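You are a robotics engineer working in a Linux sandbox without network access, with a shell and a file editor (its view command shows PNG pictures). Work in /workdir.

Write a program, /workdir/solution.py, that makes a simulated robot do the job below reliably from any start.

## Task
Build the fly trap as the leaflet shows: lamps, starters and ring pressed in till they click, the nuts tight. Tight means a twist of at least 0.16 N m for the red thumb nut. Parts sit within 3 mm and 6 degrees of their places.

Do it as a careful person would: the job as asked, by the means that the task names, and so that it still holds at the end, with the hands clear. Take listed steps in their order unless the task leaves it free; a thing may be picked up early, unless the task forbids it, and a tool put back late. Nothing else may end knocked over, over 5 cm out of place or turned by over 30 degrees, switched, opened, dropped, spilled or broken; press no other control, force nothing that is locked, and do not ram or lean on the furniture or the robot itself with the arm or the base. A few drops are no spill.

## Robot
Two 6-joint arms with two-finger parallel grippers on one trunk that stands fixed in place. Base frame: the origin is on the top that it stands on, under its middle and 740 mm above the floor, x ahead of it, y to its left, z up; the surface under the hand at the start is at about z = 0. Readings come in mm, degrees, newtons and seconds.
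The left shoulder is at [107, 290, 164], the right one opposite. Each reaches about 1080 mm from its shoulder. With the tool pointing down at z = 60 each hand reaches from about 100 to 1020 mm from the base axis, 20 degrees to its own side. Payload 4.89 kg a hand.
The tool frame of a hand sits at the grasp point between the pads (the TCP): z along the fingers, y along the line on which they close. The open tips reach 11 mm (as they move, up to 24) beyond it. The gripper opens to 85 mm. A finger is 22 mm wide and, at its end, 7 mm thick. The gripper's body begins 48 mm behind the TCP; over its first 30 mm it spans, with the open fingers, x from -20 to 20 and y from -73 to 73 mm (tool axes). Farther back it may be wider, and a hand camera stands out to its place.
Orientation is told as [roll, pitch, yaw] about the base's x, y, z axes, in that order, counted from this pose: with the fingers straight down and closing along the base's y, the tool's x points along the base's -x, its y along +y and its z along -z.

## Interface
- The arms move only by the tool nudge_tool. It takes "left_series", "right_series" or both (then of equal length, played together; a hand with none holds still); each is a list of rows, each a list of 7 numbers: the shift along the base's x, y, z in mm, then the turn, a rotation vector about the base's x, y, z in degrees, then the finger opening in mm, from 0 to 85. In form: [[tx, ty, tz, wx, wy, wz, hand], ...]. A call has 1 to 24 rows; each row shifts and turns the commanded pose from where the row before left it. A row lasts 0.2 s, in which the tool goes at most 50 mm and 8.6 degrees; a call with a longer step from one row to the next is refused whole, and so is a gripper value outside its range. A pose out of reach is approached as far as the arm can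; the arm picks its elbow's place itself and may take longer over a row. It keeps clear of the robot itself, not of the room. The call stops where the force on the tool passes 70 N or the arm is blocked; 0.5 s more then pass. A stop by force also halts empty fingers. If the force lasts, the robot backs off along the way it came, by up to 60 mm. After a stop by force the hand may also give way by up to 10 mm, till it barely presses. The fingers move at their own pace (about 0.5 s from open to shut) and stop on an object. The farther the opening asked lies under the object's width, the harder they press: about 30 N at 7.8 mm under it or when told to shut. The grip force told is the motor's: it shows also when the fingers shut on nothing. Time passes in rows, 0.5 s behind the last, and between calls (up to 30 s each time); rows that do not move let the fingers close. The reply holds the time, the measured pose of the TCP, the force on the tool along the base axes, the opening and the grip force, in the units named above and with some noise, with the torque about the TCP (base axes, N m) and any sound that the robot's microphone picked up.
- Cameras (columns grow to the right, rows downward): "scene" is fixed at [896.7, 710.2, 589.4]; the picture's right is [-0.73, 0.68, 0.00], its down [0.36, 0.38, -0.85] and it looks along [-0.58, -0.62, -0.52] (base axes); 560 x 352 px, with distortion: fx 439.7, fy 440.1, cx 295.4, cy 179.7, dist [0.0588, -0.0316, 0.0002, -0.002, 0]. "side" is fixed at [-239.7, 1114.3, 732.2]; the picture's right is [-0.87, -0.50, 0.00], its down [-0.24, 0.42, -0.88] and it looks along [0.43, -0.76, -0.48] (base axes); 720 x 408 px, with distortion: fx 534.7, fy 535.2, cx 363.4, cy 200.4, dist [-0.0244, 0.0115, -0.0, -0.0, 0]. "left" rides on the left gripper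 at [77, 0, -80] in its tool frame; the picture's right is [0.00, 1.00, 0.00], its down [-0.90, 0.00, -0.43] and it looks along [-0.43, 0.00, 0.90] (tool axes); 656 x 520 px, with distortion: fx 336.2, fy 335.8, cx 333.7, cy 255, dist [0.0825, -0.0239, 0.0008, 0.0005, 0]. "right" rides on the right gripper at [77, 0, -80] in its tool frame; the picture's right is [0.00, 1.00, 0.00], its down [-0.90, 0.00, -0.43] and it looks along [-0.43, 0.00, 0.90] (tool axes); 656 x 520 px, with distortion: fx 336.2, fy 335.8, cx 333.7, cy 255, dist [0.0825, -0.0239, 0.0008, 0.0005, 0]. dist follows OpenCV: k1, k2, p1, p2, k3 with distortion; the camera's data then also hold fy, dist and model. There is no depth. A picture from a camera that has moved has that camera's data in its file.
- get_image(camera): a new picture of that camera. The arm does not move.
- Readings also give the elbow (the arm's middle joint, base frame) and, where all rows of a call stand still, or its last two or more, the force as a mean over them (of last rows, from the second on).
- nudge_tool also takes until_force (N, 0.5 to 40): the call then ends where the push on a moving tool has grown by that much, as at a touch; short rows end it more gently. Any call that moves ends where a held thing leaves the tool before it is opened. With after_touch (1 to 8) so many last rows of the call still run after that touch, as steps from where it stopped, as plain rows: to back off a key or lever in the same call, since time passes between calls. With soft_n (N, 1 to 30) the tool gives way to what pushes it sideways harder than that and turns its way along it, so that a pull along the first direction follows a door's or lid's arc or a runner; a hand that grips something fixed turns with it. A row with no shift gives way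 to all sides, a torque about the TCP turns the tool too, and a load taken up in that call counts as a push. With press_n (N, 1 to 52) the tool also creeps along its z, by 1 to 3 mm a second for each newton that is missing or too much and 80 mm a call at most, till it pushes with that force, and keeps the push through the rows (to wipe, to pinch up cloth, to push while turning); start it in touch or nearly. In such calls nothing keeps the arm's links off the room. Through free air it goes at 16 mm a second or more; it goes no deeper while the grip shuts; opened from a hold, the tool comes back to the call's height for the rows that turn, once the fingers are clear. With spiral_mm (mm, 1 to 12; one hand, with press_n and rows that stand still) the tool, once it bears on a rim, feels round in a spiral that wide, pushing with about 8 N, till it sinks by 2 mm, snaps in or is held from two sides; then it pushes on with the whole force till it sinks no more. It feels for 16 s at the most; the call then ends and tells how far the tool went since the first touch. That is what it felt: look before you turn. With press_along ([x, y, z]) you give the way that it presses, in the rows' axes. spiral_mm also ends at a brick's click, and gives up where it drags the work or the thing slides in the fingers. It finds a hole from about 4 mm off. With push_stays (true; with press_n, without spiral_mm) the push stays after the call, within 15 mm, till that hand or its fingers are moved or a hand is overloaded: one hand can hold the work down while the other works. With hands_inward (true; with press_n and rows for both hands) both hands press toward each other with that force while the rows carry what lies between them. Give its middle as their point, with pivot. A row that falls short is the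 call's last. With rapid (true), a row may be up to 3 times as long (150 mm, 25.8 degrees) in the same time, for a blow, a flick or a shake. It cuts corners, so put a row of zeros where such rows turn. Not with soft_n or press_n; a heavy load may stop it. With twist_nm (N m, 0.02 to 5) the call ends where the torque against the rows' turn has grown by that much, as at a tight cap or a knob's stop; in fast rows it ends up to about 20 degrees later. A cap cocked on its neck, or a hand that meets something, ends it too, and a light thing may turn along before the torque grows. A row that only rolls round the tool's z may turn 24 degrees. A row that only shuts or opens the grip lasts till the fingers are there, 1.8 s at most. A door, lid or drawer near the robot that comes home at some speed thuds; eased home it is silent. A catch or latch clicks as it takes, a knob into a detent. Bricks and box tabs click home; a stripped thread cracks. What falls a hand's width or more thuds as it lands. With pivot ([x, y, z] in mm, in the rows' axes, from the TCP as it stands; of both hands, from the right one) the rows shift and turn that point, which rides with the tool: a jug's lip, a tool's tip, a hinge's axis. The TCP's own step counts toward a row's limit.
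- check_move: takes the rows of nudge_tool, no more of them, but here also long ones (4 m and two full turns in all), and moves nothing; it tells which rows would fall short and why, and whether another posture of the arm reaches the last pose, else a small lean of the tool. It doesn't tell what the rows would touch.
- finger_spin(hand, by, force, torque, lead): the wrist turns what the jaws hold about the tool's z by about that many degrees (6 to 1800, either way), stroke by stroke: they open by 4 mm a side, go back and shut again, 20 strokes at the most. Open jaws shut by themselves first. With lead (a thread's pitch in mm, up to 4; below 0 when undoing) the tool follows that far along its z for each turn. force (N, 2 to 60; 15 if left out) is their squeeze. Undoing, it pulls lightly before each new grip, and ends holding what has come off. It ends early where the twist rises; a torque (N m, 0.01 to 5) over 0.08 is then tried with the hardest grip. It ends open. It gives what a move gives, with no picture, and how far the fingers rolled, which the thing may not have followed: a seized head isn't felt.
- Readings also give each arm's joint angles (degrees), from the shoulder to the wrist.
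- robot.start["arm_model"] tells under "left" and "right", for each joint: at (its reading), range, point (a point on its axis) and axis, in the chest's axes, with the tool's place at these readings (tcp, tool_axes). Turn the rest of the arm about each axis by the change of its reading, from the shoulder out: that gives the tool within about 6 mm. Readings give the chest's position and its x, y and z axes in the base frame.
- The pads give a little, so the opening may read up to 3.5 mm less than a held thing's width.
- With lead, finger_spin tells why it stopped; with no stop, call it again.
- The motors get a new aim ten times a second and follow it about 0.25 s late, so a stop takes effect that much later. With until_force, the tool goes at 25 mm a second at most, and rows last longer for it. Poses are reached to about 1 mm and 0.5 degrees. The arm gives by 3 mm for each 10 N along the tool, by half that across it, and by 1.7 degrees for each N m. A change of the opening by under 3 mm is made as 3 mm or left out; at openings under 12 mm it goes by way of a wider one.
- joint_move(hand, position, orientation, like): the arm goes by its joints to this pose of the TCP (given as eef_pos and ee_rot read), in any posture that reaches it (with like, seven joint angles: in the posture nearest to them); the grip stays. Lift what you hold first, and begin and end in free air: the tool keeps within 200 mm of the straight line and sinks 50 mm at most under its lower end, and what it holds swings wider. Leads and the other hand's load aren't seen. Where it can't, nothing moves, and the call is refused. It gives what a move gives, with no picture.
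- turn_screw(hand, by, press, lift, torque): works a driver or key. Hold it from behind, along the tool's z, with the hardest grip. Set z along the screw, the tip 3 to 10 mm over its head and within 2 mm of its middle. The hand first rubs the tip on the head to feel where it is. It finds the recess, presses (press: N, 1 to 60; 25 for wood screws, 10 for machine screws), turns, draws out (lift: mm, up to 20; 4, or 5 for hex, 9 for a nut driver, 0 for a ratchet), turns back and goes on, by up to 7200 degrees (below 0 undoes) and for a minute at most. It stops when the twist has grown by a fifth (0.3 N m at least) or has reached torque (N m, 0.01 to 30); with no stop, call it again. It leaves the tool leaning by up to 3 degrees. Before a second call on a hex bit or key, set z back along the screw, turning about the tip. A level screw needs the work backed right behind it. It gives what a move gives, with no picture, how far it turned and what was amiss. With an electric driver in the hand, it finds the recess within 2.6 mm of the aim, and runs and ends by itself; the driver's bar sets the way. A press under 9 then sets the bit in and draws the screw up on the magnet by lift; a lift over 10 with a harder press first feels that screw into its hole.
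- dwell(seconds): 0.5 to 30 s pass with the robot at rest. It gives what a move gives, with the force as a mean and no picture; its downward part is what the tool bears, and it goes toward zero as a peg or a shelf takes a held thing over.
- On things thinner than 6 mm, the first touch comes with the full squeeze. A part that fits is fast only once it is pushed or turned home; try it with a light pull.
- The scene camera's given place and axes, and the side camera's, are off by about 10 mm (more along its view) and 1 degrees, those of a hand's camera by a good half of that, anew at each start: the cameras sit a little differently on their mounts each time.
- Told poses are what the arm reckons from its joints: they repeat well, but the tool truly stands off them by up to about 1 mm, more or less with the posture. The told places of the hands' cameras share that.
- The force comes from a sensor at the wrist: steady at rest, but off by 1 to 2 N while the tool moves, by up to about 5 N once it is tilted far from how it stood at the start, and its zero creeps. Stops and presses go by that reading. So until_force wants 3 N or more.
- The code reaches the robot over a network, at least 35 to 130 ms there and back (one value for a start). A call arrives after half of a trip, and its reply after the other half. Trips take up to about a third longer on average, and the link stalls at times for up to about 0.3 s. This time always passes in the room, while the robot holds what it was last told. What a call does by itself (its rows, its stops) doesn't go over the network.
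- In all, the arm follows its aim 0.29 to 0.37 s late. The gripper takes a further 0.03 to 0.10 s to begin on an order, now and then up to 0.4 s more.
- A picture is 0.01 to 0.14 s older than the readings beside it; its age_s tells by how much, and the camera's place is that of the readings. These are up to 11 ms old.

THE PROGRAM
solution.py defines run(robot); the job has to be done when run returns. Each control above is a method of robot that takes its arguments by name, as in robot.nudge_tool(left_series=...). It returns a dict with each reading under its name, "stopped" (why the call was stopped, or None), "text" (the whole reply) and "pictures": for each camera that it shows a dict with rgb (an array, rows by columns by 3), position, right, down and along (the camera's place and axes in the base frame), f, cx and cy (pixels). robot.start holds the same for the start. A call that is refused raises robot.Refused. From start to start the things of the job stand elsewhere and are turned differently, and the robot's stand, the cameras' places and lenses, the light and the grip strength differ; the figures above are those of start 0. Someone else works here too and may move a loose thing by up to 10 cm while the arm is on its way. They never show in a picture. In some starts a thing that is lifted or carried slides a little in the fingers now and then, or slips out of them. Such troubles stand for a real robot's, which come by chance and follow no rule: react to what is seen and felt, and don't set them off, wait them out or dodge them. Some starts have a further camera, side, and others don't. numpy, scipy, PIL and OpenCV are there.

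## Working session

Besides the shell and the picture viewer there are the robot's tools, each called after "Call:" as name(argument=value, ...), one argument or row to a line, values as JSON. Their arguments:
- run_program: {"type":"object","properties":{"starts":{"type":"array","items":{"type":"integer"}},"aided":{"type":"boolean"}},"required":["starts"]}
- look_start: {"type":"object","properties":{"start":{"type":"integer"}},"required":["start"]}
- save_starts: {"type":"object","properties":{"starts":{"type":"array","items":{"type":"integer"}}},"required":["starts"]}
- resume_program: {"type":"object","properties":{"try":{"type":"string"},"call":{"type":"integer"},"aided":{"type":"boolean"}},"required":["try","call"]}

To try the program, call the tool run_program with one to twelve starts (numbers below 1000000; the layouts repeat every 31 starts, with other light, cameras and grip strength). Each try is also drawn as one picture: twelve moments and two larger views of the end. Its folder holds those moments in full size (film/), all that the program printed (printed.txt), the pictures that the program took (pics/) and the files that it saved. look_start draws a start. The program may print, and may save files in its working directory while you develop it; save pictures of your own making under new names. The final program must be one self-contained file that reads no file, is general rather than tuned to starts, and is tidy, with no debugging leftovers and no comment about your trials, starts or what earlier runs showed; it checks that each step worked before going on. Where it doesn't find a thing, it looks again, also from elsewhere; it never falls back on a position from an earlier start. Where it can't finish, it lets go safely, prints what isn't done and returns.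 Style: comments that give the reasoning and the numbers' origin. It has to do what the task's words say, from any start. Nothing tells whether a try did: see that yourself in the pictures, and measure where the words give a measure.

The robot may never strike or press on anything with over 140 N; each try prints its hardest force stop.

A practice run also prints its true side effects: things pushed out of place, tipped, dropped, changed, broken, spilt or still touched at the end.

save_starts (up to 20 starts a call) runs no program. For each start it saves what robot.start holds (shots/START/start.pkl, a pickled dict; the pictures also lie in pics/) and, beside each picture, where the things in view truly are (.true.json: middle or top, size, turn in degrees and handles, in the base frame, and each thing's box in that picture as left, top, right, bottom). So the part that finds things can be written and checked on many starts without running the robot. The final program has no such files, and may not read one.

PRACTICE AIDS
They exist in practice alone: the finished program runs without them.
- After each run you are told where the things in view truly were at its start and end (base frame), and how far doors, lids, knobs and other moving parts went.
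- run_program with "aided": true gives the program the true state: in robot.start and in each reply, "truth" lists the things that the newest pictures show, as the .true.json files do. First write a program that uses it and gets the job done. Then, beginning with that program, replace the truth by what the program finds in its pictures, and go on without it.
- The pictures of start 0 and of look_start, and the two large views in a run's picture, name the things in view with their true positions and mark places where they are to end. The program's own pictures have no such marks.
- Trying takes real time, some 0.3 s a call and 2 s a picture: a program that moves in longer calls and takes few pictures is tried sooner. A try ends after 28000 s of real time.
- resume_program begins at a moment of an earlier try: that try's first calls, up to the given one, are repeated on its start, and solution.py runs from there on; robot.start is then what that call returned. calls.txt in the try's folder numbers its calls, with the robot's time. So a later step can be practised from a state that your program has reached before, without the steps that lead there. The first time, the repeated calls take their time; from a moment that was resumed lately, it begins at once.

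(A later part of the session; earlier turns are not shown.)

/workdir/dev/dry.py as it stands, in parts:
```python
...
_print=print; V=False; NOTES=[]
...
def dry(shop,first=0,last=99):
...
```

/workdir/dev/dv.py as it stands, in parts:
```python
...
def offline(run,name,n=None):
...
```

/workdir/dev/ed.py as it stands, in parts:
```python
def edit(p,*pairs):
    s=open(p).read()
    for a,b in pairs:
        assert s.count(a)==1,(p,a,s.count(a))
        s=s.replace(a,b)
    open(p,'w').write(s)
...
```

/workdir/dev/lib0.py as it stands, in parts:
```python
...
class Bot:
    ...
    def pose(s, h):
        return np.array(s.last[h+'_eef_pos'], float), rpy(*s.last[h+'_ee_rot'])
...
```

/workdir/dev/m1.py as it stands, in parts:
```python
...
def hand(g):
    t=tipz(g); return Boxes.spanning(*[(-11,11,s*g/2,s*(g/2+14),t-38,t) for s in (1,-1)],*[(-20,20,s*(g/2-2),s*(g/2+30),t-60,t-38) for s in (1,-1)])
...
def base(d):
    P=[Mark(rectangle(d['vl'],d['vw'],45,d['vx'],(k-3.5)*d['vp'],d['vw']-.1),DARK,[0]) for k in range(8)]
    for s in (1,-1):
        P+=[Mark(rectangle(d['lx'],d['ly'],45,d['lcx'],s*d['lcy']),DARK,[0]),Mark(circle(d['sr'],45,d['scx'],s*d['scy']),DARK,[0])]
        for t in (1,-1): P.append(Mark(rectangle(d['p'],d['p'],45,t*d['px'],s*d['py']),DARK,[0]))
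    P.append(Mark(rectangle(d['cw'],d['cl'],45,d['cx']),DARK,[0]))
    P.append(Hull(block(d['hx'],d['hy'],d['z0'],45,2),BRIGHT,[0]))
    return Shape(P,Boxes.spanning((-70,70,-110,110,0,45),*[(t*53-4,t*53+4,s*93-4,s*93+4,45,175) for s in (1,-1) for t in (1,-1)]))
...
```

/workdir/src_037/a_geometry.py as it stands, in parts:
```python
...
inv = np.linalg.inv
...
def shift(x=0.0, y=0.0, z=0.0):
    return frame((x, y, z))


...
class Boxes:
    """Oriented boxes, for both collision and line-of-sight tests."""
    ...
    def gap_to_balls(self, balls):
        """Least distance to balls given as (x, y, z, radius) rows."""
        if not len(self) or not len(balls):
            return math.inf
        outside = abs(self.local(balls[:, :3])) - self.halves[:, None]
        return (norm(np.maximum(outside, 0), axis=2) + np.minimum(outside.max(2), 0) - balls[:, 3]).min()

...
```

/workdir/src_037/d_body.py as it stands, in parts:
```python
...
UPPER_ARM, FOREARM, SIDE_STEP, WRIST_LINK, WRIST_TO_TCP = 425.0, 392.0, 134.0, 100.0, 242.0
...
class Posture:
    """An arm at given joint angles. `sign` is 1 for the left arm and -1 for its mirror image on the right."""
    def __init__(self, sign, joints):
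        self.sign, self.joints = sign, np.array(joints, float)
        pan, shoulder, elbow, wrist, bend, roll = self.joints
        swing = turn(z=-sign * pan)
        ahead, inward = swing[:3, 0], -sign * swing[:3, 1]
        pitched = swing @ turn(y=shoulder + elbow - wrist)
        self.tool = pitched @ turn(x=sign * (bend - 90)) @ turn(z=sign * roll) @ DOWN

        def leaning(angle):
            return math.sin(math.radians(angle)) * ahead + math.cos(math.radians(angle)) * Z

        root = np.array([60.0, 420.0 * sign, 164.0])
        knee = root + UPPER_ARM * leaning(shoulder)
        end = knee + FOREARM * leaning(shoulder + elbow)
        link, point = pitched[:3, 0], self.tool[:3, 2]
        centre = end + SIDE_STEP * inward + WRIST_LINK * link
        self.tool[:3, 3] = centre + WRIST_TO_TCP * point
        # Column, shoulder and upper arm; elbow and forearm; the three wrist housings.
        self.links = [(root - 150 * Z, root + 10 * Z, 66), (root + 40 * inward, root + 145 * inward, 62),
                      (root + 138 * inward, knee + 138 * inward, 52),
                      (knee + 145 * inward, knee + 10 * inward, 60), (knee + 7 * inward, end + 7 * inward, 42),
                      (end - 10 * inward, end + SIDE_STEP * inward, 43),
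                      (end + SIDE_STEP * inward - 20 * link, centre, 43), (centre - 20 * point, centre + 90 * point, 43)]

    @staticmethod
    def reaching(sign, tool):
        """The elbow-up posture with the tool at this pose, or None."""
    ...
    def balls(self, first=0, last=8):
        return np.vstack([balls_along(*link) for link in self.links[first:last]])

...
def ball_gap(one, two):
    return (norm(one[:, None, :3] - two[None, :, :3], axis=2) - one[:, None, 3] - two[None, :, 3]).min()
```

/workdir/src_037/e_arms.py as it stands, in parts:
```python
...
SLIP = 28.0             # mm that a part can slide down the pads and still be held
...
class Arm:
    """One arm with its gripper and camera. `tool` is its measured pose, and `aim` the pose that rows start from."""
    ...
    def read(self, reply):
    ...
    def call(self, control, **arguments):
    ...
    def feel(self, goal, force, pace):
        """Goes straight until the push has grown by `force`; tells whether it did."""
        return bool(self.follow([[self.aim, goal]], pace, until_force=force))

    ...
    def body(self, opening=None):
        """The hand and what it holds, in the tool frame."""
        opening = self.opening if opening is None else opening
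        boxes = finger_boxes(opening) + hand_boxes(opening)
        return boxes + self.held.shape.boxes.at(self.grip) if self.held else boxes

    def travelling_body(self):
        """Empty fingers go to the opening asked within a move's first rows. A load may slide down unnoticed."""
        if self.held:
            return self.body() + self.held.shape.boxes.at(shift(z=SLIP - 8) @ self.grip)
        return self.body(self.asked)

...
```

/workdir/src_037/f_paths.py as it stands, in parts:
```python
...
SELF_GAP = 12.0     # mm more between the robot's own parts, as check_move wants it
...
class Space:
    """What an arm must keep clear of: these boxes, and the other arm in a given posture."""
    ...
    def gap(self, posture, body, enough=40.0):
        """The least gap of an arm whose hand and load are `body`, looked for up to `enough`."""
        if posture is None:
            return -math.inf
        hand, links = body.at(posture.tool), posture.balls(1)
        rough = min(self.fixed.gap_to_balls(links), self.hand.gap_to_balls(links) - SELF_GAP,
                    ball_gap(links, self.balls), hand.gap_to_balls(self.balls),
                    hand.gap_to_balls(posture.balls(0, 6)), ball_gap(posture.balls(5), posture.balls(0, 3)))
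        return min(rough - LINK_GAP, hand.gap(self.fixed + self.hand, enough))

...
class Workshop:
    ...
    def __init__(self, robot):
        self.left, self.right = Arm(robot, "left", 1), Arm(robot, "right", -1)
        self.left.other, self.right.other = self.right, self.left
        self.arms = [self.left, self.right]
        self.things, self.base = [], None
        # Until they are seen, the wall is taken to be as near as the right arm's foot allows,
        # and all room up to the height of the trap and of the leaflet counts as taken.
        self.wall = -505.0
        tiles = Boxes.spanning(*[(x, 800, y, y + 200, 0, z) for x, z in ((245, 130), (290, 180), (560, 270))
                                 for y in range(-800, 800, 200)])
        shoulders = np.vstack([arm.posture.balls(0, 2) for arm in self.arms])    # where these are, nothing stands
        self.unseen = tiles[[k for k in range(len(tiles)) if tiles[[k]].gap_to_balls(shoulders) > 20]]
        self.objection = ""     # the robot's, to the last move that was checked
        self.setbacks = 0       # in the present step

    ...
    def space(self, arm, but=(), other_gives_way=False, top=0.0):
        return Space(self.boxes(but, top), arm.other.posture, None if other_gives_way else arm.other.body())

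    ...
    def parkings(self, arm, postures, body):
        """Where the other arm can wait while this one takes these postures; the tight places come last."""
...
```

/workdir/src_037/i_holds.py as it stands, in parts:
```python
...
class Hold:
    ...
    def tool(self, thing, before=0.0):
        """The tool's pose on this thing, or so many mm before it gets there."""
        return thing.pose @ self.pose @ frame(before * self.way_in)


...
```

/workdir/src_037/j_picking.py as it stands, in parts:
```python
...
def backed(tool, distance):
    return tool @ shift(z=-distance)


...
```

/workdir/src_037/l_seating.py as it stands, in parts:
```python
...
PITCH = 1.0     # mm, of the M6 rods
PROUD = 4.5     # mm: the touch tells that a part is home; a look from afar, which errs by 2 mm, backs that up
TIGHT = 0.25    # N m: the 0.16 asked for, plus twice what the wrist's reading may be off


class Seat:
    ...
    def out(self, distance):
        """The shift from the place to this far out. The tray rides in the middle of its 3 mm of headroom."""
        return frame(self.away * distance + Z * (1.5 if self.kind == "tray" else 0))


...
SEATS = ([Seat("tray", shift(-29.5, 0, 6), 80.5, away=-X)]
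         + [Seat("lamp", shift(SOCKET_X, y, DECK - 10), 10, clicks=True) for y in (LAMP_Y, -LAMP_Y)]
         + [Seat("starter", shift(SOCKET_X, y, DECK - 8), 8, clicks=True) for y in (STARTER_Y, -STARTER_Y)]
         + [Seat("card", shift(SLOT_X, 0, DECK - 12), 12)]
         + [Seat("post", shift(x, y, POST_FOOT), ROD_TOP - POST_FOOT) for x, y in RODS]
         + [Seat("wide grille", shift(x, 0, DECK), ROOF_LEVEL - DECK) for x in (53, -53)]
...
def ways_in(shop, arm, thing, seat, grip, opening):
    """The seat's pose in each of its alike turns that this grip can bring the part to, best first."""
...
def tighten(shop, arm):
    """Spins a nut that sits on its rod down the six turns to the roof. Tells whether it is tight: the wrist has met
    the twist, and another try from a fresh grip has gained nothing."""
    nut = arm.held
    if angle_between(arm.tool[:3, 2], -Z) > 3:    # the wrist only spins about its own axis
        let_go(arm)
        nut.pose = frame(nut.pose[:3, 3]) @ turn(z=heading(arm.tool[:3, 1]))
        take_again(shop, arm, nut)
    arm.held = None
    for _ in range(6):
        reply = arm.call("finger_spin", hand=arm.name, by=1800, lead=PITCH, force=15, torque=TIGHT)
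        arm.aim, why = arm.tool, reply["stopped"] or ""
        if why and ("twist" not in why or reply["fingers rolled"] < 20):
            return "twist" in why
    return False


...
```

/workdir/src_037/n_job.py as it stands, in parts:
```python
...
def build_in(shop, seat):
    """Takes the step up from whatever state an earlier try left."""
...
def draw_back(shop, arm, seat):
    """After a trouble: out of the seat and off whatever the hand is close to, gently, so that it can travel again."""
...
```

```bash
cd /workdir && cat src/n_job.py; cat dev/hook.py dev/main.py dev/args.py dev/build.py dev/dv.py
```

```text
# ----------------------------------------------------------------------------
# The job
# ----------------------------------------------------------------------------
TRIES = 12


def label_up(shop, starter):
    """A starter's outline is the same either way up; its top end is the one with the white print."""
    for end, outward in ((36, 1), (0, -1)):
        facing = heading(-outward * starter.pose[:3, 2])
        spots = np.vstack([circle(radius, end, count=round(10 * radius)) for radius in np.arange(0.5, 8, 0.5)])
        shot = close_look(shop, apply(starter.pose, spots[::40]), [facing, facing + 25, facing - 25], (50, 40, 30),
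                          (190, 240, 300), [starter])
        if shot:
            if not look_again(shop, starter, shot):
                raise Gone(starter, "is not where it was")
            colours = shot.colours(shot.project(apply(starter.pose, spots))[None])[0]
            # Red over green is about 0.4 on the bare green, and 0.75 on the print.
            paleness = colours[:, 0] / np.maximum(colours[:, 1], 0.02)
            if (np.percentile(paleness, 97) - np.median(paleness) > 0.12) != (end > 0):
                starter.pose = starter.pose @ shift(z=36) @ turn(y=180)
            return
    raise NoWay("neither end of the starter can be seen")


def how_to_take(shop, thing, seat):
    """The holds and the test that picking needs: a standing part goes straight in, a lying one changes hands."""
    if is_upright(thing):
        return (lambda part: holds_from_above(part.kind),
                lambda arm, hold: ways_in(shop, arm, thing, seat, inv(hold.pose), hold.opening))

    def can_be_passed(arm, hold):
        plan = plan_handover(shop, arm, thing, inv(hold.pose), hold.width)
        return plan and ways_in(shop, arm.other, thing, seat, inv(plan[1].pose), plan[1].opening)

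    return holds_for_passing, can_be_passed


def take(shop, seat):
    """Picks up a part for this seat and returns the arm. If none can be taken as it lies, one is moved first."""
    parts = sorted(loose(shop, seat.kind), key=lambda part: len(part.tried) // 2)
    if not parts:    # the search for it starts at the base, which hides most
        shop.things.append(Thing(seat.kind, shop.base.pose))
        raise Gone(shop.things[-1], "has not been seen yet")
    for thing in parts:
        try:
            if thing.kind == "starter":
                label_up(shop, thing)
            return pick(shop, thing, *how_to_take(shop, thing, seat))
        except NoWay:
            continue

    def can_be_taken():
        holds_for, suits = how_to_take(shop, parts[0], seat)
        return any(plan_pick(shop, parts[0], [hold for hold in holds_for(parts[0]) if hold.cost < 1.5], suits))

    move_aside(shop, parts[0], LANE.at(shop.base.pose), can_be_taken)
    raise Trouble(f"the {seat.kind} had to be moved first")


def make_room(shop):
    """Moves what lies in the tray's way, and the last parts where the finished trap would shut them in."""
    lane, trap = LANE.at(shop.base.pose), TRAP.at(shop.base.pose)
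    for thing in loose(shop):
        shop.unseen = trap
        shut_in = thing.kind in ("nut", "ring") and thing.boxes().gap(trap) < 40 and not within_grasp(shop, thing)
        shop.unseen = Boxes()
        if shut_in or (thing.kind in ("lamp", "starter", "nut", "ring", "block") and thing.boxes().gap(lane) < 1):
            move_aside(shop, thing, lane + trap.grown(20))


def holder(shop):
    return next((arm for arm in shop.arms if arm.held), None)


def can_go_in(shop, arm, seat):
    """Whether to go on with the part as it is held. One from a rack wouldn't stand on the table anyway;
    the others get a fresh grip when half of the tries are spent."""
    if arm.held.kind != seat.kind or not arm.hold.for_fitting:
        return False
    return bool(arm.held.support or (shop.setbacks != TRIES // 2
                                     and ways_in(shop, arm, arm.held, seat, arm.grip, arm.hold.opening)))


def build_in(shop, seat):
    """Takes the step up from whatever state an earlier try left."""
    arm = holder(shop)
    if arm and not can_go_in(shop, arm, seat):
        thing = arm.held
        if not lay_aside(shop, arm):
            raise Gone(thing, "may have toppled")
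        arm = None
    if not arm:
        if seat.kind == "tray":
            make_room(shop)
        arm = take(shop, seat)
    if not arm.hold.for_fitting:
        arm = hand_over(shop, arm)
    put_in(shop, arm, seat)


def put_back(shop, block, home):
    """The wooden block is no part of the trap, so it ends where it stood, or as near as the tray's handle lets it."""
    arm = holder(shop)
    if not arm and norm(block.pose[:2, 3] - home[:2, 3]) < 30:
        return
    alike = [home @ turn(z=angle) for angle in range(0, 360, 90)]
    home = min(alike, key=lambda pose: norm(rotation_between(pose, block.pose)))
    spots = list(itertools.islice(spots_near(shop, block, home, 4, Boxes(), cell=5), 60))
    set_down(shop, arm or pick_to_carry(shop, block, spots[:20]), spots)


def draw_back(shop, arm, seat):
    """After a trouble: out of the seat and off whatever the hand is close to, gently, so that it can travel again."""
    if arm.held and arm.held.kind == seat.kind:
        out = still_out(shop, arm, seat)
        line = apply(shop.base.pose, seat.pose[:3, 3] + out * seat.away)
        if out < seat.entry + 12 and norm(arm.held.pose[:3, 3] - line) < 15:
            arm.feel(frame(shop.base.pose[:3, :3] @ seat.away * (seat.entry + 15 - out)) @ arm.aim, 6, 4)
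    for _ in range(3):
        space = shop.space(arm)
        if space.gap(arm.posture, arm.body()) > 3:
            return
        ways = [backed(arm.tool, 25), shift(z=25) @ arm.tool]
        arm.feel(max(ways, key=lambda way: space.gap(Posture.reaching(arm.sign, way), arm.body())), 10, 4)


def insist(shop, seat, step, *arguments):
    """Runs a step until it works. After a trouble the hands draw back, and what has strayed is looked for."""
    strayed = None
    for shop.setbacks in range(TRIES + 1):
        try:
            for arm in shop.arms * bool(shop.setbacks):
                draw_back(shop, arm, seat)
            if shop.setbacks == TRIES:
                break
            if strayed:
                find_again(shop, strayed)
                strayed = None
            return step(shop, *arguments)
        except Trouble as trouble:
            print(f"{seat.kind}: {trouble}")
            strayed = trouble.thing if isinstance(trouble, Gone) else strayed
    raise Lost(f"the {seat.kind} did not go in within {TRIES} tries")


def clear_hands(shop):
    """Sets down what a hand still holds and lifts both arms out of the way."""
    for arm in shop.arms:
        try:
            if arm.held:
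                lay_aside(shop, arm)
            shop.park(arm)
        except Trouble as trouble:
            print(f"the {arm.name} hand could not be cleared: {trouble}")


def run(robot):
    shop, done = Workshop(robot), 0
    try:
        try:
            survey(shop)
        except Trouble as trouble:    # something may have been moved meanwhile
            print(f"survey: {trouble}")
            survey(shop)
        homes = [(block, block.pose) for block in loose(shop, "block")]
        for seat in SEATS:
            insist(shop, seat, build_in, seat)
            done += 1
            for block, home in homes * (seat.kind == "tray"):
                insist(shop, seat, put_back, block, home)
        print("The fly trap is built.")
    except (Trouble, Lost) as trouble:
        print(f"Stopped: {trouble}. Not done: {', '.join(seat.kind for seat in SEATS[done:])}.")
    finally:
        clear_hands(shop)
# ---- development hook (not part of the final program) ----
import pickle as _pk, time as _tm, traceback as _tb, os as _os
np.set_printoptions(precision=2,suppress=True,linewidth=170)
class Rec:
    """Wraps the robot: counts calls and records replies."""
    def __init__(s,robot,n=0):
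        s._r=robot; s.start=robot.start; s.Refused=robot.Refused; s.n=n; s.t=robot.start['time']; s.f=open('calls.pkl','wb'); s.last={k:v for k,v in robot.start.items() if k not in ('pictures','truth')}
        _pk.dump(('start',{}, {k:v for k,v in robot.start.items() if k!='pictures'}),s.f)
    def __getattr__(s,name):
        if name.startswith('__'): raise AttributeError(name)
        fn=getattr(s._r,name)
        def call(**kw):
            s.n+=1
            r=fn(**kw); s.t=r.get('time',s.t); q=dict(r)
            if r.get('pictures'):
                q['pictures']={c:{k:v for k,v in p.items() if k!='rgb'} for c,p in r['pictures'].items()}
                for c,p in r['pictures'].items(): cv2.imwrite(f'c{s.n:04d}_{c}.png',p['rgb'][...,::-1])
            if 'left_eef_pos' in q: s.last={k:v for k,v in q.items() if k not in ('pictures','truth')}
            _pk.dump((name,kw,q),s.f); s.f.flush()
            return r
        return call
    def __getstate__(s): return {}
REC=None
def log(*a):
    print(f'[{REC.n} {REC.t:.0f}s]',*a,flush=True)
_LOG=None
def log(*a):
    global _LOG
    _LOG=_LOG or open('log.txt','w')
    print(f'[{REC.n} {REC.t:.0f}s c{_tm.process_time():.0f}]',*a,file=_LOG,flush=True)
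_look=Arm.look
SHOTS=[]
def _look2(self):
    s=_look(self); s.n=REC.n
    SHOTS.append((REC.n,self.name,s.tool,s.opening,s.robot.middles,s.robot.halves,s.robot.axes))
    _pk.dump(SHOTS,open('shots.pkl','wb')); return s
Arm.look=_look2
_fit=Fit.__init__
def _fit2(self,jobs,sigma,sweep=None,start=None):
    _fit(self,jobs,sigma,sweep,start)
    if VERBOSE: log('   fit',[getattr(j[0],'n',None) for j in jobs],np.array(self.shares),self.count,self.values)
VERBOSE=True
Fit.__init__=_fit2
def save_state(shop,name):
    for a in shop.arms: a.robot=None
    st=dict(n=REC.n,reply=REC.last,wall=shop.wall,things=[dict(kind=t.kind,pose=t.pose,rested=t.rested,support=shop.things.index(t.support) if t.support in shop.things else None) for t in shop.things],
            arms=[dict(fix=a.camera_fix,asked=a.asked,grip=a.grip,held=shop.things.index(a.held) if a.held else None,hold=getattr(a,'hold',None).__dict__ if a.held else None) for a in shop.arms])
    for a in shop.arms: a.robot=REC
    _pk.dump(st,open(f'state_{name}.pkl','wb')); log('STATE',name,REC.n)
def load_state(robot,path):
    global REC
    st=_pk.load(open('/workdir/runs/'+path,'rb')); REC=Rec(robot,st['n']); shop=Workshop(REC); shop.wall=st['wall']; shop.unseen=Boxes()
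    for d in st['things']:
        t=Thing(d['kind'],d['pose']); t.__dict__.update(d); shop.things.append(t)
    shop.base=[t for t in shop.things if t.kind=='base'][0]
    for t in shop.things: t.support=shop.base if getattr(t,'on_base',None) is not None else None if t.support is None else shop.things[t.support]
    for a,d in zip(shop.arms,st['arms']):
        a.camera_fix,a.asked,a.grip=d['fix'],d['asked'],d['grip']
        if d['held'] is not None: a.held=shop.things[d['held']]; a.hold=Hold.__new__(Hold); a.hold.__dict__.update(d['hold'])
    return shop
def _overlay(fit):
    ims={}
    for t in fit.trace(2.0):
        s=t.shot; at,w=t.edges(1.3); k=id(s)
        if k not in ims: ims[k]=cv2.resize(np.clip(s.rgb**0.7*130,0,255).astype(np.uint8)[...,::-1],None,fx=1.5,fy=1.5,interpolation=cv2.INTER_CUBIC)
        for p,o,ww in zip(t.start,at,w):
            q=((p+0.5)*1.5-0.5)*8; cv2.circle(ims[k],(int(q[0]),int(q[1])),7,(0,255,0) if abs(o)<1 and ww>0.25 else (0,0,255),-1,cv2.LINE_AA,3)
    return np.hstack(list(ims.values()))
import sys as _sys
def _fit2(self,jobs,sigma,sweep=None,start=None):
    _fit(self,jobs,sigma,sweep,start)
    f=_sys._getframe(1); who=f.f_code.co_name; up=f.f_back.f_code.co_name
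    if up in ('find','<genexpr>') or who=='calibrate' or not VERBOSE: return
    log('   ',who,'<',up,sorted({getattr(j[0],'n',0) for j in jobs}),np.array(self.shares),self.count,self.values[:6],round(self.evidence))
    if self.count: cv2.imwrite(f'f{REC.n:04d}_{who}_{getattr(jobs[0][0],"n",0)}.jpg',_overlay(self))
Fit.__init__=_fit2
_call=Arm.call
_SKIP=('time','left_','right_','chest','left joints','right joints','head pan','stops so far')
def _call2(self,control,**kw):
    r=_call(self,control,**kw)
    extra=[l for l in r['text'].split('\n') if l and not l.startswith(_SKIP)]
    extra=[l.replace("the force on the tool changed by as much as was asked; the commanded pose now lies on the row's line, as far along as the tool got",'touch') for l in extra]
    extra=[l[:70] for l in extra]
    if control=='finger_spin': extra+=[r.get('fingers rolled'),self.torque[2],self.tool[2,3]]
    if extra and not (len(extra)==1 and str(extra[0]).endswith('touch')): log('  >',self.name,control,extra)
    return r
Arm.call=_call2
def rel(shop,arm):
    p=inv(shop.base.pose)@arm.tool@arm.grip
    return np.r_[p[:3,3],Rotation.from_matrix(p[:3,:3]).as_rotvec(degrees=True)]
def guarded(fn):
    def run(robot):
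        try: fn(robot)
        except Exception: log(_tb.format_exc()[-700:])
    return run
def of(shop,kind): return [t for t in shop.things if t.kind==kind and t.support is not shop.base]
def F(shop,arm): return shop.base.pose[:3,:3].T@arm.force
def say(shop,arm,tag=''): log(tag,rel(shop,arm),'F',F(shop,arm),'T',arm.torque,'op',arm.opening)
def probe(shop,arm,way,force=3,pace=0.5,back=True,tag='probe'):
    start=arm.aim; d=shop.base.pose[:3,:3]@np.array(way,float)
    hit=arm.feel(frame(d)@arm.aim,force,pace); arm.nudge(np.zeros((3,6))); say(shop,arm,f'{tag} {way} hit={hit}')
    if back: arm.glide(start,4)
    return hit
def truth(cam,*names):
    r=REC.get_image(camera=cam.name if hasattr(cam,'name') else cam)
    for t in r.get('truth',[]):
        if any(n in t['name'] for n in names): log('   TRUE',[v for k,v in t.items() if 'box' not in k])
def traced(name,after=None):
    fn=globals()[name]
    def wrapper(*a,**k):
        r=fn(*a,**k)
        if after: after(r,*a)
        return r
    globals()[name]=wrapper
traced('advance',lambda r,shop,arm,seat,to,force,pace: r is not False and r is not np.False_ and log(f'   stop on way to {to:.0f}: out {still_out(shop,arm,seat):.1f}',rel(shop,arm),'F',F(shop,arm)))
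traced('hover',lambda r,shop,arm,seat: log('  hover',arm.name,'watched',r[1],rel(shop,arm)))
traced('pick',lambda arm,shop,thing,*a: log('  picked',arm.name,arm.opening,'cost',round(arm.hold.cost,1),'F',arm.force))
def sides(shop,arm,d=3):
    for w in ((d,0,0),(-d,0,0),(0,d,0),(0,-d,0)): probe(shop,arm,w,3,0.4)
def curve(shop,arm,n,step=1.0,limit=40):
    for k in range(n):
        arm.sounds=''; arm.nudge([np.r_[0,0,-step,0,0,0]]+[np.zeros(6)]*2); say(shop,arm,'curve')
        if arm.force[2]>limit: break
# dev main: the real run(), logged; SPIN=False leaves the nuts loose on the rods; FROM resumes a state
_run=run
def print(*a,**k):
    if k.get('file'): return __import__('builtins').print(*a,**k)
    log('PRINT',*a); __import__('builtins').print(*a)
_insist=insist
def insist(shop,seat,step,*a):
    global SHOP; SHOP=shop
    k=SEATS.index(seat); log('SEAT',k,seat.kind,step.__name__,'real',round(_tm.time()-T0))
    if k>=LAST: raise Lost('dev stop')
    if step.__name__=='build_in': save_state(shop,f'before{k}')
    if SPIN=='check' and seat.kind=='ring':
        try:
            sh=close_look(shop,[apply(shop.base.pose,(0,0,185))],[0,60,-60],(10,25),(300,380))
            true=[t for t in REC.get_image(camera=sh.arm.name).get('truth',[]) if 'nut' in t['name']][0]
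            nut=min([t for t in shop.things if t.kind=='nut'],key=lambda t:norm(t.middle()-true['centre']))
            arm=min(shop.arms,key=lambda a:norm(a.tool[:3,3]-nut.pose[:3,3])); nut.pose=frame(nut.pose[:3,3])@turn(z=heading(arm.tool[:3,1]))
            take_again(shop,arm,nut); arm.held=None; truth(arm,'nut')
            for tq in (0.2,0.25,0.3,0.35,0.45,0.6):
                arm.call('finger_spin',hand=arm.name,by=60,lead=PITCH,force=15,torque=tq); arm.aim=arm.tool; log('   NUT tq',tq); truth(arm,'nut')
            let_go(arm)
        except (Trouble,IndexError,AttributeError) as e: log('check failed',e)
    def logged(*b):
        try: return step(*b)
        except Trouble:
            log(' / '.join(f'{f.name}:{f.lineno}' for f in _tb.extract_tb(_sys.exc_info()[2])[1:])); save_state(shop,f'trouble{REC.n}'); raise
    return _insist(shop,seat,logged,*a)
_survey=survey
def survey(shop):
    _survey(shop); log('wall',shop.wall,'base',shop.base.pose[:3,3],heading(shop.base.pose[:3,0]))
    for t in shop.things[1:]:
        if t.kind in KIT or 'board' in t.kind: log('  ',t.kind,t.middle().round())
traced('look_at_seat',lambda r,*a: log(f'  seat out {r:.1f}'))
traced('find_again',lambda r,shop,t: log('  found',t.kind,t.middle(),t.pose[2,:3]))
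traced('set_down',lambda r,shop,arm,*a: log('  set down',arm.name,arm.tool[:3,3]))
traced('slide_out',lambda r,shop,t,*a: log('  pushed',t.kind,t.middle()))
traced('hand_over',lambda r,shop,*a: log('  handed to',r.name,r.opening))
if not SPIN:
    def tighten(shop,arm): return True
    _las=look_at_seat
    def look_at_seat(shop,arm,thing,seat,*a): return _las(shop,arm,thing,seat,*a)-7*(seat.kind=='nut')
T0=_tm.time()
def run(robot):
    global REC,SEATS
    try:
        if FROM:
            shop=load_state(robot,FROM)
            try:
                for seat in SEATS[FIRST:]: insist(shop,seat,build_in,seat)
            except (Trouble,Lost) as t: print('Stopped',t)
            clear_hands(shop)
        else:
            REC=Rec(robot); _run(REC)
    except Exception: log(_tb.format_exc()[-1500:]); print('CRASH')
    log('END real',round(_tm.time()-T0))
FROM,FIRST,LAST,SPIN=None,0,99,'check'
#!/usr/bin/env python3
"""build.py [dev_main.py]  -> solution.py ; with an argument, the dev hook and that main are appended."""
import glob,sys
parts=[open(f).read().rstrip('\n') for f in sorted(glob.glob('/workdir/src/*.py'))]
if len(sys.argv)>1:
    parts+=[open('/workdir/dev/hook.py').read()]+[open(f).read() for f in sys.argv[1:]]
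open('/workdir/solution.py','w').write('\n\n\n'.join(parts)+'\n')
compile(open('/workdir/solution.py').read(),'solution.py','exec')
print('built',sum(p.count('\n') for p in parts),'lines')
# loads the solution's modules into one namespace + debug helpers
import glob,pickle,json,os,sys
import numpy as np
np.set_printoptions(precision=2,suppress=True,linewidth=170)
for _f in sorted(glob.glob('/workdir/src/*.py')): exec(compile(open(_f).read(),_f,'exec'))
def _told(p):
    return frame(p['position'],Rotation.from_matrix(np.stack([p['right'],p['down'],p['along']],1)).as_matrix())
def _tool(r,h): return frame(r[h+'_eef_pos'],Rotation.from_euler('xyz',r[h+'_ee_rot'],degrees=True).as_matrix()@np.diag([-1.,1,-1]))
def loadshot(f,fix=np.zeros(6)):
    r=pickle.load(open(f,'rb')); h,p=list(r['pictures'].items())[0]
    M=shift(77,0,-80)@turn(y=-25.5)@turn(z=90); tool=frame(r[h+'_eef_pos'],_told(p)[:3,:3]@M[:3,:3].T)
    s=Shot(p,tool@M@displaced(fix),tool,r[h+'_opening']); s.told=tool@M; s.side=h; return s
def orth(s,pose,ur,vr,k=6,grid=10,gain=110):
    U,V=np.meshgrid(np.arange(ur[0],ur[1],1/k),np.arange(vr[0],vr[1],1/k))
    im=np.clip(s.colours(s.project(apply(pose,np.stack([U,V,0*U],-1))))*gain,0,255).astype(np.uint8)[...,::-1].copy(); ov=im.copy()
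    for a in np.arange(np.ceil(ur[0]/grid)*grid,ur[1],grid):
        x=int(round((a-ur[0])*k)); cv2.line(ov,(x,0),(x,im.shape[0]),(0,255,255),1)
        for m in (im,ov): cv2.putText(m,'%g'%a,(x+1,10),0,0.35,(0,255,0))
    for a in np.arange(np.ceil(vr[0]/grid)*grid,vr[1],grid):
        y=int(round((a-vr[0])*k)); cv2.line(ov,(0,y),(im.shape[1],y),(0,255,255),1)
        for m in (im,ov): cv2.putText(m,'%g'%a,(1,y-1),0,0.35,(0,255,0))
    return cv2.addWeighted(im,0.7,ov,0.3,0)
def overlay(fit,k=0,zoom=3,crop=True,pad=25):
    t=fit.trace(2.0)[k]; at,w=t.edges(1.3); s=t.shot
    im=np.clip(s.rgb*110,0,255).astype(np.uint8)[...,::-1]
    a=np.zeros(2,int); b=np.array([s.width,s.height])
    if crop and len(t.start): a=np.maximum(t.start.min(0)-pad,0).astype(int); b=np.minimum(t.start.max(0)+pad,b).astype(int)
    im=cv2.resize(im[a[1]:b[1],a[0]:b[0]],None,fx=zoom,fy=zoom,interpolation=cv2.INTER_CUBIC)
    for p,o,ww in zip(t.start,at,w):
        q=((p-a+0.5)*zoom-0.5)*8
        cv2.circle(im,(int(q[0]),int(q[1])),8,(0,255,0) if abs(o)<1 and ww>0.25 else (0,0,255),-1,cv2.LINE_AA,3)
    return im
def sheet(ims,out,W=1600):
    x=y=h=0; P=[]
    for im in ims:
        if x+im.shape[1]>W and x: x=0;y+=h;h=0
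        P.append((x,y)); x+=im.shape[1]+2; h=max(h,im.shape[0]+2)
    M=np.zeros((y+h,max(p[0]+i.shape[1] for p,i in zip(P,ims)),3),np.uint8)
    for (x,y),im in zip(P,ims): M[y:y+im.shape[0],x:x+im.shape[1]]=im
    cv2.imwrite(out,M)
def calls(run):
    f=open(f'{run}/calls.pkl','rb'); out=[]
    while True:
        try: out.append(pickle.load(f))
        except EOFError: return out
def picture(run,n,C=None):
    C=C or calls(run); h,p=list(C[n][2]['pictures'].items())[0]; p=dict(p)
    p['rgb']=cv2.imread(f'{run}/c{n:04d}_{h}.png')[...,::-1].copy(); return h,p
def survey_shots(run):
    C=calls(run); out=[]
    for n,h,tool,op,m,hv,ax in pickle.load(open(f'{run}/shots.pkl','rb')):
        s=Shot(picture(run,n,C)[1],tool@MOUNT,tool,op); s.robot=Boxes(m,hv,ax); s.side=h; s.n=n; out.append(s)
    return out
def calibrated(run):
    S=survey_shots(run); fx=pickle.load(open(f'{run}/fix.pkl','rb'))
    for s in S: s.eye=s.tool@MOUNT@displaced(fx[s.side])
    return S,fx
class Fake:
    """Kinematics-only robot for planning offline."""
    class Refused(Exception): pass
    def __init__(s,reply):
        s.start=dict(reply); s.start['text']=''; s.rows=0
    def check_move(s,**kw):
        for h in ('left','right'):
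            if h+'_series' in kw:
                t=_tool(s.start,h)
                for row in kw[h+'_series']:
                    t=stepped(t,np.array(row[:6]))
                    if foot_room(t,s.start[h+'_opening'])<94: return {'text':"would fall short: robot's body"}
        return {'text':'every row is in reach'}
    def nudge_tool(s,**kw):
        r=s.start
        for h,sg in (('left',1),('right',-1)):
            if h+'_series' in kw:
                t=_tool(r,h)
                for row in kw[h+'_series']: t=stepped(t,np.array(row[:6])); s.rows+=1
                p=Posture.reaching(sg,t)
                r[h+'_eef_pos']=t[:3,3]; r[h+'_ee_rot']=Rotation.from_matrix((t@DOWN)[:3,:3]).as_euler('xyz',degrees=True)
                if p: r[h+'_joint angles']=np.insert(p.joints,2,0)
                r[h+'_opening']=max(row[6],getattr(s,h+'_width',0))
        r['stopped']=None
        return r
def offline(run,name,n=None):
    st=pickle.load(open(f'/workdir/runs/{run}/state_{name}.pkl','rb'))
    if 'reply' in st and n is None: reply=st['reply']
    else:
        C=calls(f'/workdir/runs/{run}'); reply=[c[2] for c in C[:n or st['n']] if 'left_eef_pos' in c[2]][-1]
    shop=Workshop(Fake(reply)); shop.wall=st['wall']; shop.unseen=Boxes()
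    for d in st['things']:
        t=Thing(d['kind'],d['pose']); t.__dict__.update(d); shop.things.append(t)
    shop.base=[t for t in shop.things if t.kind=='base'][0]
    for t in shop.things: t.support=shop.base if getattr(t,'on_base',None) is not None else None if t.support is None else shop.things[t.support]
    for a,d in zip(shop.arms,st['arms']):
        a.camera_fix,a.asked,a.grip=d['fix'],d['asked'],d['grip']
        if d['held'] is not None: a.held=shop.things[d['held']]; a.hold=Hold.__new__(Hold); a.hold.__dict__.update(d['hold'])
    return shop
def run_shots(run,state=None):
    """Calibrated shots of a run by call number (works for resumed runs too)."""
    run='/workdir/runs/'+run; C=calls(run)
    st=pickle.load(open(sorted(glob.glob(run+'/state_*.pkl'))[0],'rb')); fix=dict(zip(('left','right'),[a['fix'] for a in st['arms']]))
    L=pickle.load(open(f'{run}/shots.pkl','rb'))
    off=min(int(os.path.basename(f)[1:5]) for f in glob.glob(run+'/c[0-9]*.png'))-[k for k,c in enumerate(C) if c[2].get('pictures') and k][0]
    class Lazy(dict):
        def __missing__(s,m):
            n,h,tool,op,mm,hv,ax=[l for l in L if l[0]==m][0]
            p=dict(C[n-off][2]['pictures'][h]); p['rgb']=cv2.imread(f'{run}/c{n:04d}_{h}.png')[...,::-1].copy()
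            t=Shot(p,tool@MOUNT@displaced(fix[h]),tool,op); t.robot=Boxes(mm,hv,ax); t.n=n; t.side=h; s[m]=t; return t
    S=Lazy(); S.numbers=[l[0] for l in L]; S.reply=lambda n: C[n-off][2]
    return S
```

```bash
cd /workdir && cat dev/ed.py dev/dryall.py dev/dry.py; cat tmp/q3.py; ls runs | tail -30
```

```text
def edit(p,*pairs):
    s=open(p).read()
    for a,b in pairs:
        assert s.count(a)==1,(p,a,s.count(a))
        s=s.replace(a,b)
    open(p,'w').write(s)
def between(p,a,b=None):
    s=open(p).read(); i=s.index(a); return s[i:s.index(b,i)] if b else s[i:]
exec(open('/workdir/dev/dry.py').read().split("if __name__")[0])
for a in sys.argv[1:]:
    try: _print(a,dry(offline(a,'before0')),flush=True)
    except Exception: _print(a,traceback.format_exc()[-600:],flush=True)
"""Planner-only dry run: python dev/dry.py RUN STATE [first seat] ; vision is stubbed, the robot is kinematic."""
exec(open('/workdir/dev/dv.py').read())
import time,traceback,types
_print=print; V=False; NOTES=[]
def print(*a): NOTES.append(' '.join(map(str,a))); V and _print(*a)
class Fit:
    def __init__(s,jobs,sigma,sweep=None,start=None): s.values=np.zeros(len(sigma)); s.share=0.95; s.count=100; s.evidence=50
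def _look(self):
    s=types.SimpleNamespace(eye=self.tool@MOUNT,tool=self.tool,opening=self.opening)
    s.robot=(self.posture.boxes()[:5]+self.other.posture.boxes()+(finger_boxes(self.opening)+hand_boxes(self.opening)[:-1]).at(self.tool)+empty_hand(self.other.opening).at(self.other.tool))
    s.project=lambda p:p[:,:2]; s.colours=lambda p:np.ones((1,p.shape[1],3))*np.where(np.arange(p.shape[1])%10==0,2,1)[None,:,None]**np.array([LABEL(),0,0])
    return s
Arm.look=_look
RNG=np.random.default_rng(0)
def LABEL(): return int(RNG.integers(2))
_grasp=grasp
def grasp(arm,thing,hold):
    setattr(arm.robot,arm.name+'_width',hold.width); _grasp(arm,thing,hold)
_drag=slide_out
def slide_out(shop,thing,r):
    m=thing.middle(); shop.left.robot.left_width=shop.left.robot.right_width=0; _drag(shop,thing,r); print('pushed',thing.kind,m.round(),thing.middle().round())
def advance(shop,arm,seat,to,force,pace):
    out=still_out(shop,arm,seat); stop=0 if force>20 else seat.bears
    if force>20: arm.sounds+='snap'
    if out>max(to,stop)+0.01: arm.follow([[arm.aim,frame(shop.base.pose[:3,:3]@seat.away*(max(to,stop)-out))@arm.aim]],8)
    return to<stop
def find_again(shop,thing): pass
Fake.finger_spin=lambda s,**k: dict(s.start,**{'stopped':'twist','fingers rolled':0})
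_set=set_down
def set_down(shop,arm,spots):
    t=arm.held; r=t.rested; _set(shop,arm,spots); print('moved',t.kind,'from',r[:2,3].round(),'to',t.pose[:2,3].round())
_nudge=Arm.nudge; WORST=[]
def _n2(self,steps,**o):
    r=_nudge(self,steps,**o)
    if Posture.reaching(self.sign,self.tool) is None: print('UNREACHABLE',self.name,self.tool[:3,3],[f.name for f in traceback.extract_stack()[-6:-1]])
    return r
Arm.nudge=_n2
def dry(shop,first=0,last=99):
    NOTES.clear(); t0=time.time(); k=first
    for a in shop.arms: setattr(a.robot,a.name+'_width',a.hold.width if a.held else 0)
    try:
        homes=[(b,b.pose) for b in loose(shop,'block')]
        for k,seat in list(enumerate(SEATS))[first:last]:
            t=time.time(); insist(shop,seat,build_in,seat)
            for b,h in homes*(k==0): insist(shop,seat,put_back,b,h)
            if time.time()-t>15: print(f'slow {k} {seat.kind} {time.time()-t:.0f}s')
            V and _print(k,seat.kind,round(time.time()-t,1))
        clear_hands(shop); ok=True
    except (Trouble,Lost) as t: print('STOP',k,t); ok=False
    return ok,round(time.time()-t0),shop.left.robot.rows//5,list(NOTES)
if __name__=='__main__':
    V=True
    _print(dry(offline(sys.argv[1],sys.argv[2]),*map(int,sys.argv[3:])))
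exec(open('/workdir/dev/dv.py').read())
import time
shop=offline('037_start44','trouble792'); S=run_shots('037_start44'); arm=shop.left
shots=[S[756],S[758]]; arm.tool=S[756].tool; arm.grip=inv(arm.hold.pose); arm.held.pose=arm.tool@arm.grip
f=fit_trap(shop,shots[1]); shots[1].eye=inv(f.moved)@shots[1].eye
bl=shop.blinds([arm.held])
def show(tag,f): print(tag,np.round(f.shares,2),round(f.evidence),step_between(inv(arm.hold.pose)@frame(arm.hold.at),f.grip@frame(arm.hold.at)))
show('first',fit_held(arm,shots,bl,4))
for slip in SLIPS[:6]+SLIPS[-3:-1]+[(a,b,c) for a in (0,) for b in (0,2) for c in (-3,-1.5,1.5,3)]: show(slip,fit_held(arm,shots,bl,6.5 if slip in SLIPS else 2,slip))
030_start12
030_start14
030_start15
030_start31
030_start32
030_start33
030_start34
030_start35
030_start36
030_start37
030_start39
030_start42
031_start15
032_start15
033_start15
034_start15
035_start15
036_start15
037_start43
037_start44
037_start45
037_start46
037_start62
037_start63
037_start64
037_start65
037_start66
037_start67
037_start68
037_start69
```

```bash
cd /workdir && cat > tmp/e1.py <<'EOF'
exec(open('dev/ed.py').read())
edit('src/d_body.py',
("""                      (end + SIDE_STEP * inward - 20 * link, centre, 43), (centre - 20 * point, centre + 90 * point, 43)]
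""","""                      (end + SIDE_STEP * inward - 20 * link, centre, 43), (centre - 20 * point, centre + 90 * point, 43)]
        # The housings at both ends of the upper arm have flat caps that stand out toward the wall.
        self.caps = np.array([[*(root + 178 * inward), 62], [*(knee + 178 * inward), 60]])
"""))
edit('src/f_paths.py',
("""        rough = min(self.fixed.gap_to_balls(links), self.hand.gap_to_balls(links) - SELF_GAP,
                    ball_gap(links, self.balls), hand.gap_to_balls(self.balls),
""","""        rough = min(self.fixed.gap_to_balls(np.vstack([links, posture.caps])),
                    self.hand.gap_to_balls(links) - SELF_GAP, ball_gap(links, self.balls), hand.gap_to_balls(self.balls),
"""),
("""        shoulders = np.vstack([arm.posture.balls(0, 2) for arm in self.arms])    # where these are, nothing stands
""","""        # Where the shoulders are, nothing stands.
        shoulders = np.vstack([[*arm.posture.balls(0, 2), arm.posture.caps[0]] for arm in self.arms])
"""))
edit('src/n_job.py',
("""        space = shop.space(arm)
        if space.gap(arm.posture, arm.body()) > 3:
            return
        ways = [backed(arm.tool, 25), shift(z=25) @ arm.tool]
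        arm.feel(max(ways, key=lambda way: space.gap(Posture.reaching(arm.sign, way), arm.body())), 10, 4)
""","""        space, body = shop.space(arm), arm.travelling_body()
        if space.gap(arm.posture, body) > 3:
            return
        ways = [backed(arm.tool, 25), shift(z=25) @ arm.tool, shift(y=25) @ arm.tool]    # the last leads off the wall
        arm.feel(max(ways, key=lambda way: space.gap(Posture.reaching(arm.sign, way), body)), 10, 4)
"""))
edit('src/l_seating.py',
("""TIGHT = 0.25    # N m: the 0.16 asked for, plus twice what the wrist's reading may be off
""","""TIGHT = 0.2     # N m: the 0.16 asked for, plus what the wrist's reading may be off
"""),
("""        if why and ("twist" not in why or reply["fingers rolled"] < 20):
            return "twist" in why
    return False
""","""        if why and "twist" not in why:
            return False
        if why and reply["fingers rolled"] < 20:
            # A last pull for a margin; on the smooth nut the pads slip at little more than this.
            arm.call("finger_spin", hand=arm.name, by=30, lead=PITCH, force=30, torque=1.5 * TIGHT)
            arm.aim = arm.tool
            return True
    return False
"""))
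EOF
python tmp/e1.py; ls runs | grep -E "^0(30|37)" | tr '\n' ' '; grep -h "finger_spin" runs/037_start43/log.txt | head -12
```

```text
030_start12 030_start14 030_start15 030_start31 030_start32 030_start33 030_start34 030_start35 030_start36 030_start37 030_start39 030_start42 037_start43 037_start44 037_start45 037_start46 037_start62 037_start63 037_start64 037_start65 037_start66 037_start67 037_start68 037_start69 [710 1125s c79]   > left finger_spin ['fingers rolled: 1050.0', 'strokes: 7', 1050.0, np.float64(0.03), np.float64(190.1)]
[711 1185s c79]   > left finger_spin ['fingers rolled: 900.0', 'strokes: 6', 900.0, np.float64(0.01), np.float64(188.3)]
[712 1218s c79]   > left finger_spin ['fingers rolled: 228.0', 'strokes: 4', 'stopped: the twist at the wrist rose to the torque asked for', 228.0, np.float64(0.01), np.float64(187.2)]
[713 1229s c79]   > left finger_spin ['fingers rolled: 0.0', 'strokes: 2', 'stopped: the twist at the wrist rose to the torque asked for', 0.0, np.float64(0.01), np.float64(187.3)]
[754 1352s c84]   > left finger_spin ['fingers rolled: 1060.0', 'strokes: 7', 1060.0, np.float64(0.01), np.float64(190.1)]
[755 1412s c84]   > left finger_spin ['fingers rolled: 900.0', 'strokes: 6', 900.0, np.float64(0.01), np.float64(188.8)]
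[756 1444s c84]   > left finger_spin ['fingers rolled: 203.0', 'strokes: 4', 'stopped: the twist at the wrist rose to the torque asked for', 203.0, np.float64(0.01), np.float64(189.2)]
[757 1456s c84]   > left finger_spin ['fingers rolled: 0.0', 'strokes: 2', 'stopped: the twist at the wrist rose to the torque asked for', 0.0, np.float64(0.01), np.float64(189.4)]
[796 1569s c86]   > left finger_spin ['fingers rolled: 1050.0', 'strokes: 7', 1050.0, np.float64(0.03), np.float64(190.6)]
[797 1628s c86]   > left finger_spin ['fingers rolled: 900.0', 'strokes: 6', 900.0, np.float64(0.03), np.float64(187.7)]
[798 1662s c86]   > left finger_spin ['fingers rolled: 228.0', 'strokes: 4', 'stopped: the twist at the wrist rose to the torque asked for', 228.0, np.float64(0.02), np.float64(187.2)]
[799 1673s c86]   > left finger_spin ['fingers rolled: 0.0', 'strokes: 2', 'stopped: the twist at the wrist rose to the torque asked for', 0.0, np.float64(0.02), np.float64(187.2)]
```

```bash
cd /workdir && (python dev/dryall.py 030_start31 037_start63 037_start64 037_start65 037_start66 037_start67 037_start68 037_start69 > tmp/dA.txt 2>&1 &) ; python dev/dryall.py 030_start39 030_start42 037_start43 037_start44 037_start45 037_start46 037_start62 > tmp/dB.txt 2>&1; sleep 30; cut -c1-420 tmp/dA.txt tmp/dB.txt
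```

```text
030_start31 (True, 13, 589, [])
037_start63 (True, 17, 607, ['moved starter from [141. 311.] to [127. 232.]', 'starter: the starter had to be moved first'])
037_start64 (True, 13, 545, ['moved ring from [202. 465.] to [292. 555.]', 'ring: the ring had to be moved first'])
037_start65 (True, 16, 606, ['moved lamp from [195. -54.] to [166.  78.]', 'moved tray from [ 131. -240.] to [ 112. -206.]', 'tray: the tray had to be moved first', 'moved starter from [268.  79.] to [265.  97.]', 'starter: the starter had to be moved first'])
037_start66 (True, 15, 546, ['moved ring from [190. 438.] to [302. 518.]', 'ring: the ring had to be moved first'])
037_start67 (True, 18, 582, ['moved starter from [ 221. -121.] to [232.  -2.]', 'moved ring from [223. 153.] to [141. 175.]', 'ring: the ring had to be moved first'])
037_start68 (True, 12, 548, [])
037_start69 (True, 14, 584, ['moved starter from [134. 320.] to [151. 180.]', 'starter: the starter had to be moved first'])
030_start39 (True, 24, 627, ['moved lamp from [184.  21.] to [185. 245.]', 'pushed lamp [359. 185.   8.] [321. 195.   8.]', 'lamp: the lamp had to be moved first', 'moved lamp from [371. 188.] to [205. 148.]', 'lamp: the lamp had to be moved first'])
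030_start42 (True, 18, 647, ['moved lamp from [192. -39.] to [155. 131.]', 'moved starter from [159. 388.] to [153. 218.]', 'starter: the starter had to be moved first'])
037_start43 (True, 13, 565, [])
037_start44 (True, 30, 624, ['moved lamp from [220. -29.] to [580.  61.]', 'moved tray from [  38. -290.] to [ 108. -203.]', 'tray: the tray had to be moved first'])
037_start45 (True, 63, 600, ['moved starter from [185.   7.] to [ 194. -113.]', 'nut: no way for the left arm', 'nut: no way for the left arm', 'nut: no way for the left arm', 'nut: no way for the left arm', 'nut: no way for the left arm', 'nut: no way for the left arm', 'moved nut from [  92. -260.] to [  72. -260.]', 'slow 18 nut 43s'])
037_start46 (True, 13, 580, ['moved starter from [246.  10.] to [217. -73.]'])
037_start62 (True, 13, 563, [])
```

```bash
cd /workdir && cat > tmp/q4.py <<'EOF'
exec(open('/workdir/dev/dry.py').read().split("if __name__")[0])
shop=offline('037_start45','before0')
_print(dry(shop,0,18) if 0 else '')
_ch=clear_hands
def clear_hands(shop): pass
_print(dry(shop,0,18))
_print('wall',shop.wall)
try: build_in(shop,SEATS[18])
except Trouble as t:
    _print(t,[f.name for f in traceback.extract_tb(sys.exc_info()[2])])
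for a in shop.arms: _print(a.name,a.posture.joints,a.tool[:3,3],shop.space(a).gap(a.posture,a.travelling_body()),shop.space(a).gap(a.posture,a.body()))
for a in shop.arms: draw_back(shop,a,SEATS[18])
for a in shop.arms: _print(a.name,a.posture.joints,a.tool[:3,3],shop.space(a).gap(a.posture,a.travelling_body()),shop.space(a).gap(a.posture,a.body()))
import dill
EOF
python tmp/q4.py 2>&1 | tail -12
```

```text
(True, 20, 519, ['moved starter from [185.   7.] to [ 194. -113.]'])
wall -594.0
no way for the left arm ['<module>', 'build_in', 'put_in', 'hover', 'travel']
left [ 77.46  30.92  99.29 141.65  93.64  17.41] [  88.28 -253.63   58.66] 5.0175686767832985 5.0175686767832985
right [-60.   -20.    52.    32.    90.   -95.36] [ 257.23 -493.62  653.8 ] 5.0175686767832985 5.0175686767832985
left [ 77.46  30.92  99.29 141.65  93.64  17.41] [  88.28 -253.63   58.66] 5.0175686767832985 5.0175686767832985
right [-60.   -20.    52.    32.    90.   -95.36] [ 257.23 -493.62  653.8 ] 5.0175686767832985 5.0175686767832985
Traceback (most recent call last):
  File "/workdir/tmp/q4.py", line 14, in <module>
    import dill
ModuleNotFoundError: No module named 'dill'
```

```bash
cd /workdir && cat > tmp/q4.py <<'EOF'
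exec(open('/workdir/dev/dry.py').read().split("if __name__")[0])
shop=offline('037_start45','before0')
def clear_hands(shop): pass
dry(shop,0,18)
_follow=Arm.follow
def _f(self,legs,*a,**k):
    _print(self.name,[(np.round(l[0][:3,3]),np.round(l[-1][:3,3])) for l in legs],[f.name for f in traceback.extract_stack()[-4:-1]]); return _follow(self,legs,*a,**k)
Arm.follow=_f
try: build_in(shop,SEATS[18])
except Trouble as t: _print(t)
a=shop.left; sp=shop.space(a); b=a.travelling_body()
for z in range(0,400,30): _print(z,sp.gap(Posture.reaching(1,shift(z=z)@a.tool),b), Space(Boxes(),a.other.posture,a.other.body()).gap(Posture.reaching(1,shift(z=z)@a.tool),b))
_print([p.joints for p in shop.parkings(a,[a.posture],b)])
pl=ways_in(shop,a,a.held,SEATS[18],a.grip,a.hold.opening)[0]
tool=shop.base.pose@SEATS[18].out(SEATS[18].entry+SLIP+10)@pl@inv(a.grip); g=Posture.reaching(1,tool)
_print('goal',g.joints,tool[:3,3],sp.gap(g,b),[p.joints for p in shop.parkings(a,[g],b)][:6])
EOF
python tmp/q4.py 2>&1 | tail -32
```

```text
right [(array([373.,  51., 269.]), array([ 257., -494.,  654.]))] ['approach', 'travel', 'go']
left [(array([322., 143., 242.]), array([322., 143., 390.])), (array([322., 143., 390.]), array([  21., -134.,  356.])), (array([  21., -134.,  356.]), array([  55., -184.,  168.])), (array([  55., -184.,  168.]), array([  76., -220.,   71.])), (array([  76., -220.,   71.]), array([  84., -246.,   87.]))] ['approach', 'travel', 'go']
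left [(array([  84., -246.,   87.]), array([  87., -252.,   56.]))] ['grasp', 'grasp', 'glide']
left [(array([  87., -252.,   56.]), array([  90., -257.,   29.]))] ['grasp', 'grasp', 'feel']
left [(array([  90., -257.,   29.]), array([  88., -254.,   59.]))] ['take', 'pick', 'glide']
no way for the left arm
0 5.017568676783171 5.017568676783171
30 -0.12005979886495766 -0.12005979886495766
60 -11.074303571999565 -11.074303571999565
90 -21.38590110043473 -21.38590110043473
120 -30.447377377492423 -30.447377377492423
150 -38.80675994983979 -38.80675994983979
180 -49.0188168307548 -49.0188168307548
210 -68.06643133059131 -68.06643133059131
240 -82.85253590788417 -82.85253590788417
270 -89.01581365496138 -89.01581365496138
300 -95.02414859187985 -95.02414859187985
330 -100.75165411873385 -100.75165411873385
360 -105.91354867551459 -105.91354867551459
390 -100.3994313849481 -100.3994313849481
[array([-60.  , -20.  ,  52.  ,  32.  ,  90.  , -95.36])]
goal [ 44.32  -0.97 111.33 121.92  86.75 -15.48] [319.35 -39.67 235.9 ] 18.437047985323886 [array([-10.  , -20.  ,  95.  ,  75.  ,  90.  , -95.36]), array([-10.  , -35.  , 115.  ,  80.  ,  90.  , -95.36]), array([-10.  ,   5.  ,  70.  ,  75.  ,  90.  , -95.36]), array([-10.  , -20.  ,  52.  ,  32.  ,  90.  , -95.36]), array([ 15.  , -20.  ,  95.  ,  75.  ,  90.  , -95.36]), array([ 15.  , -35.  , 115.  ,  80.  ,  90.  , -95.36])]
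```

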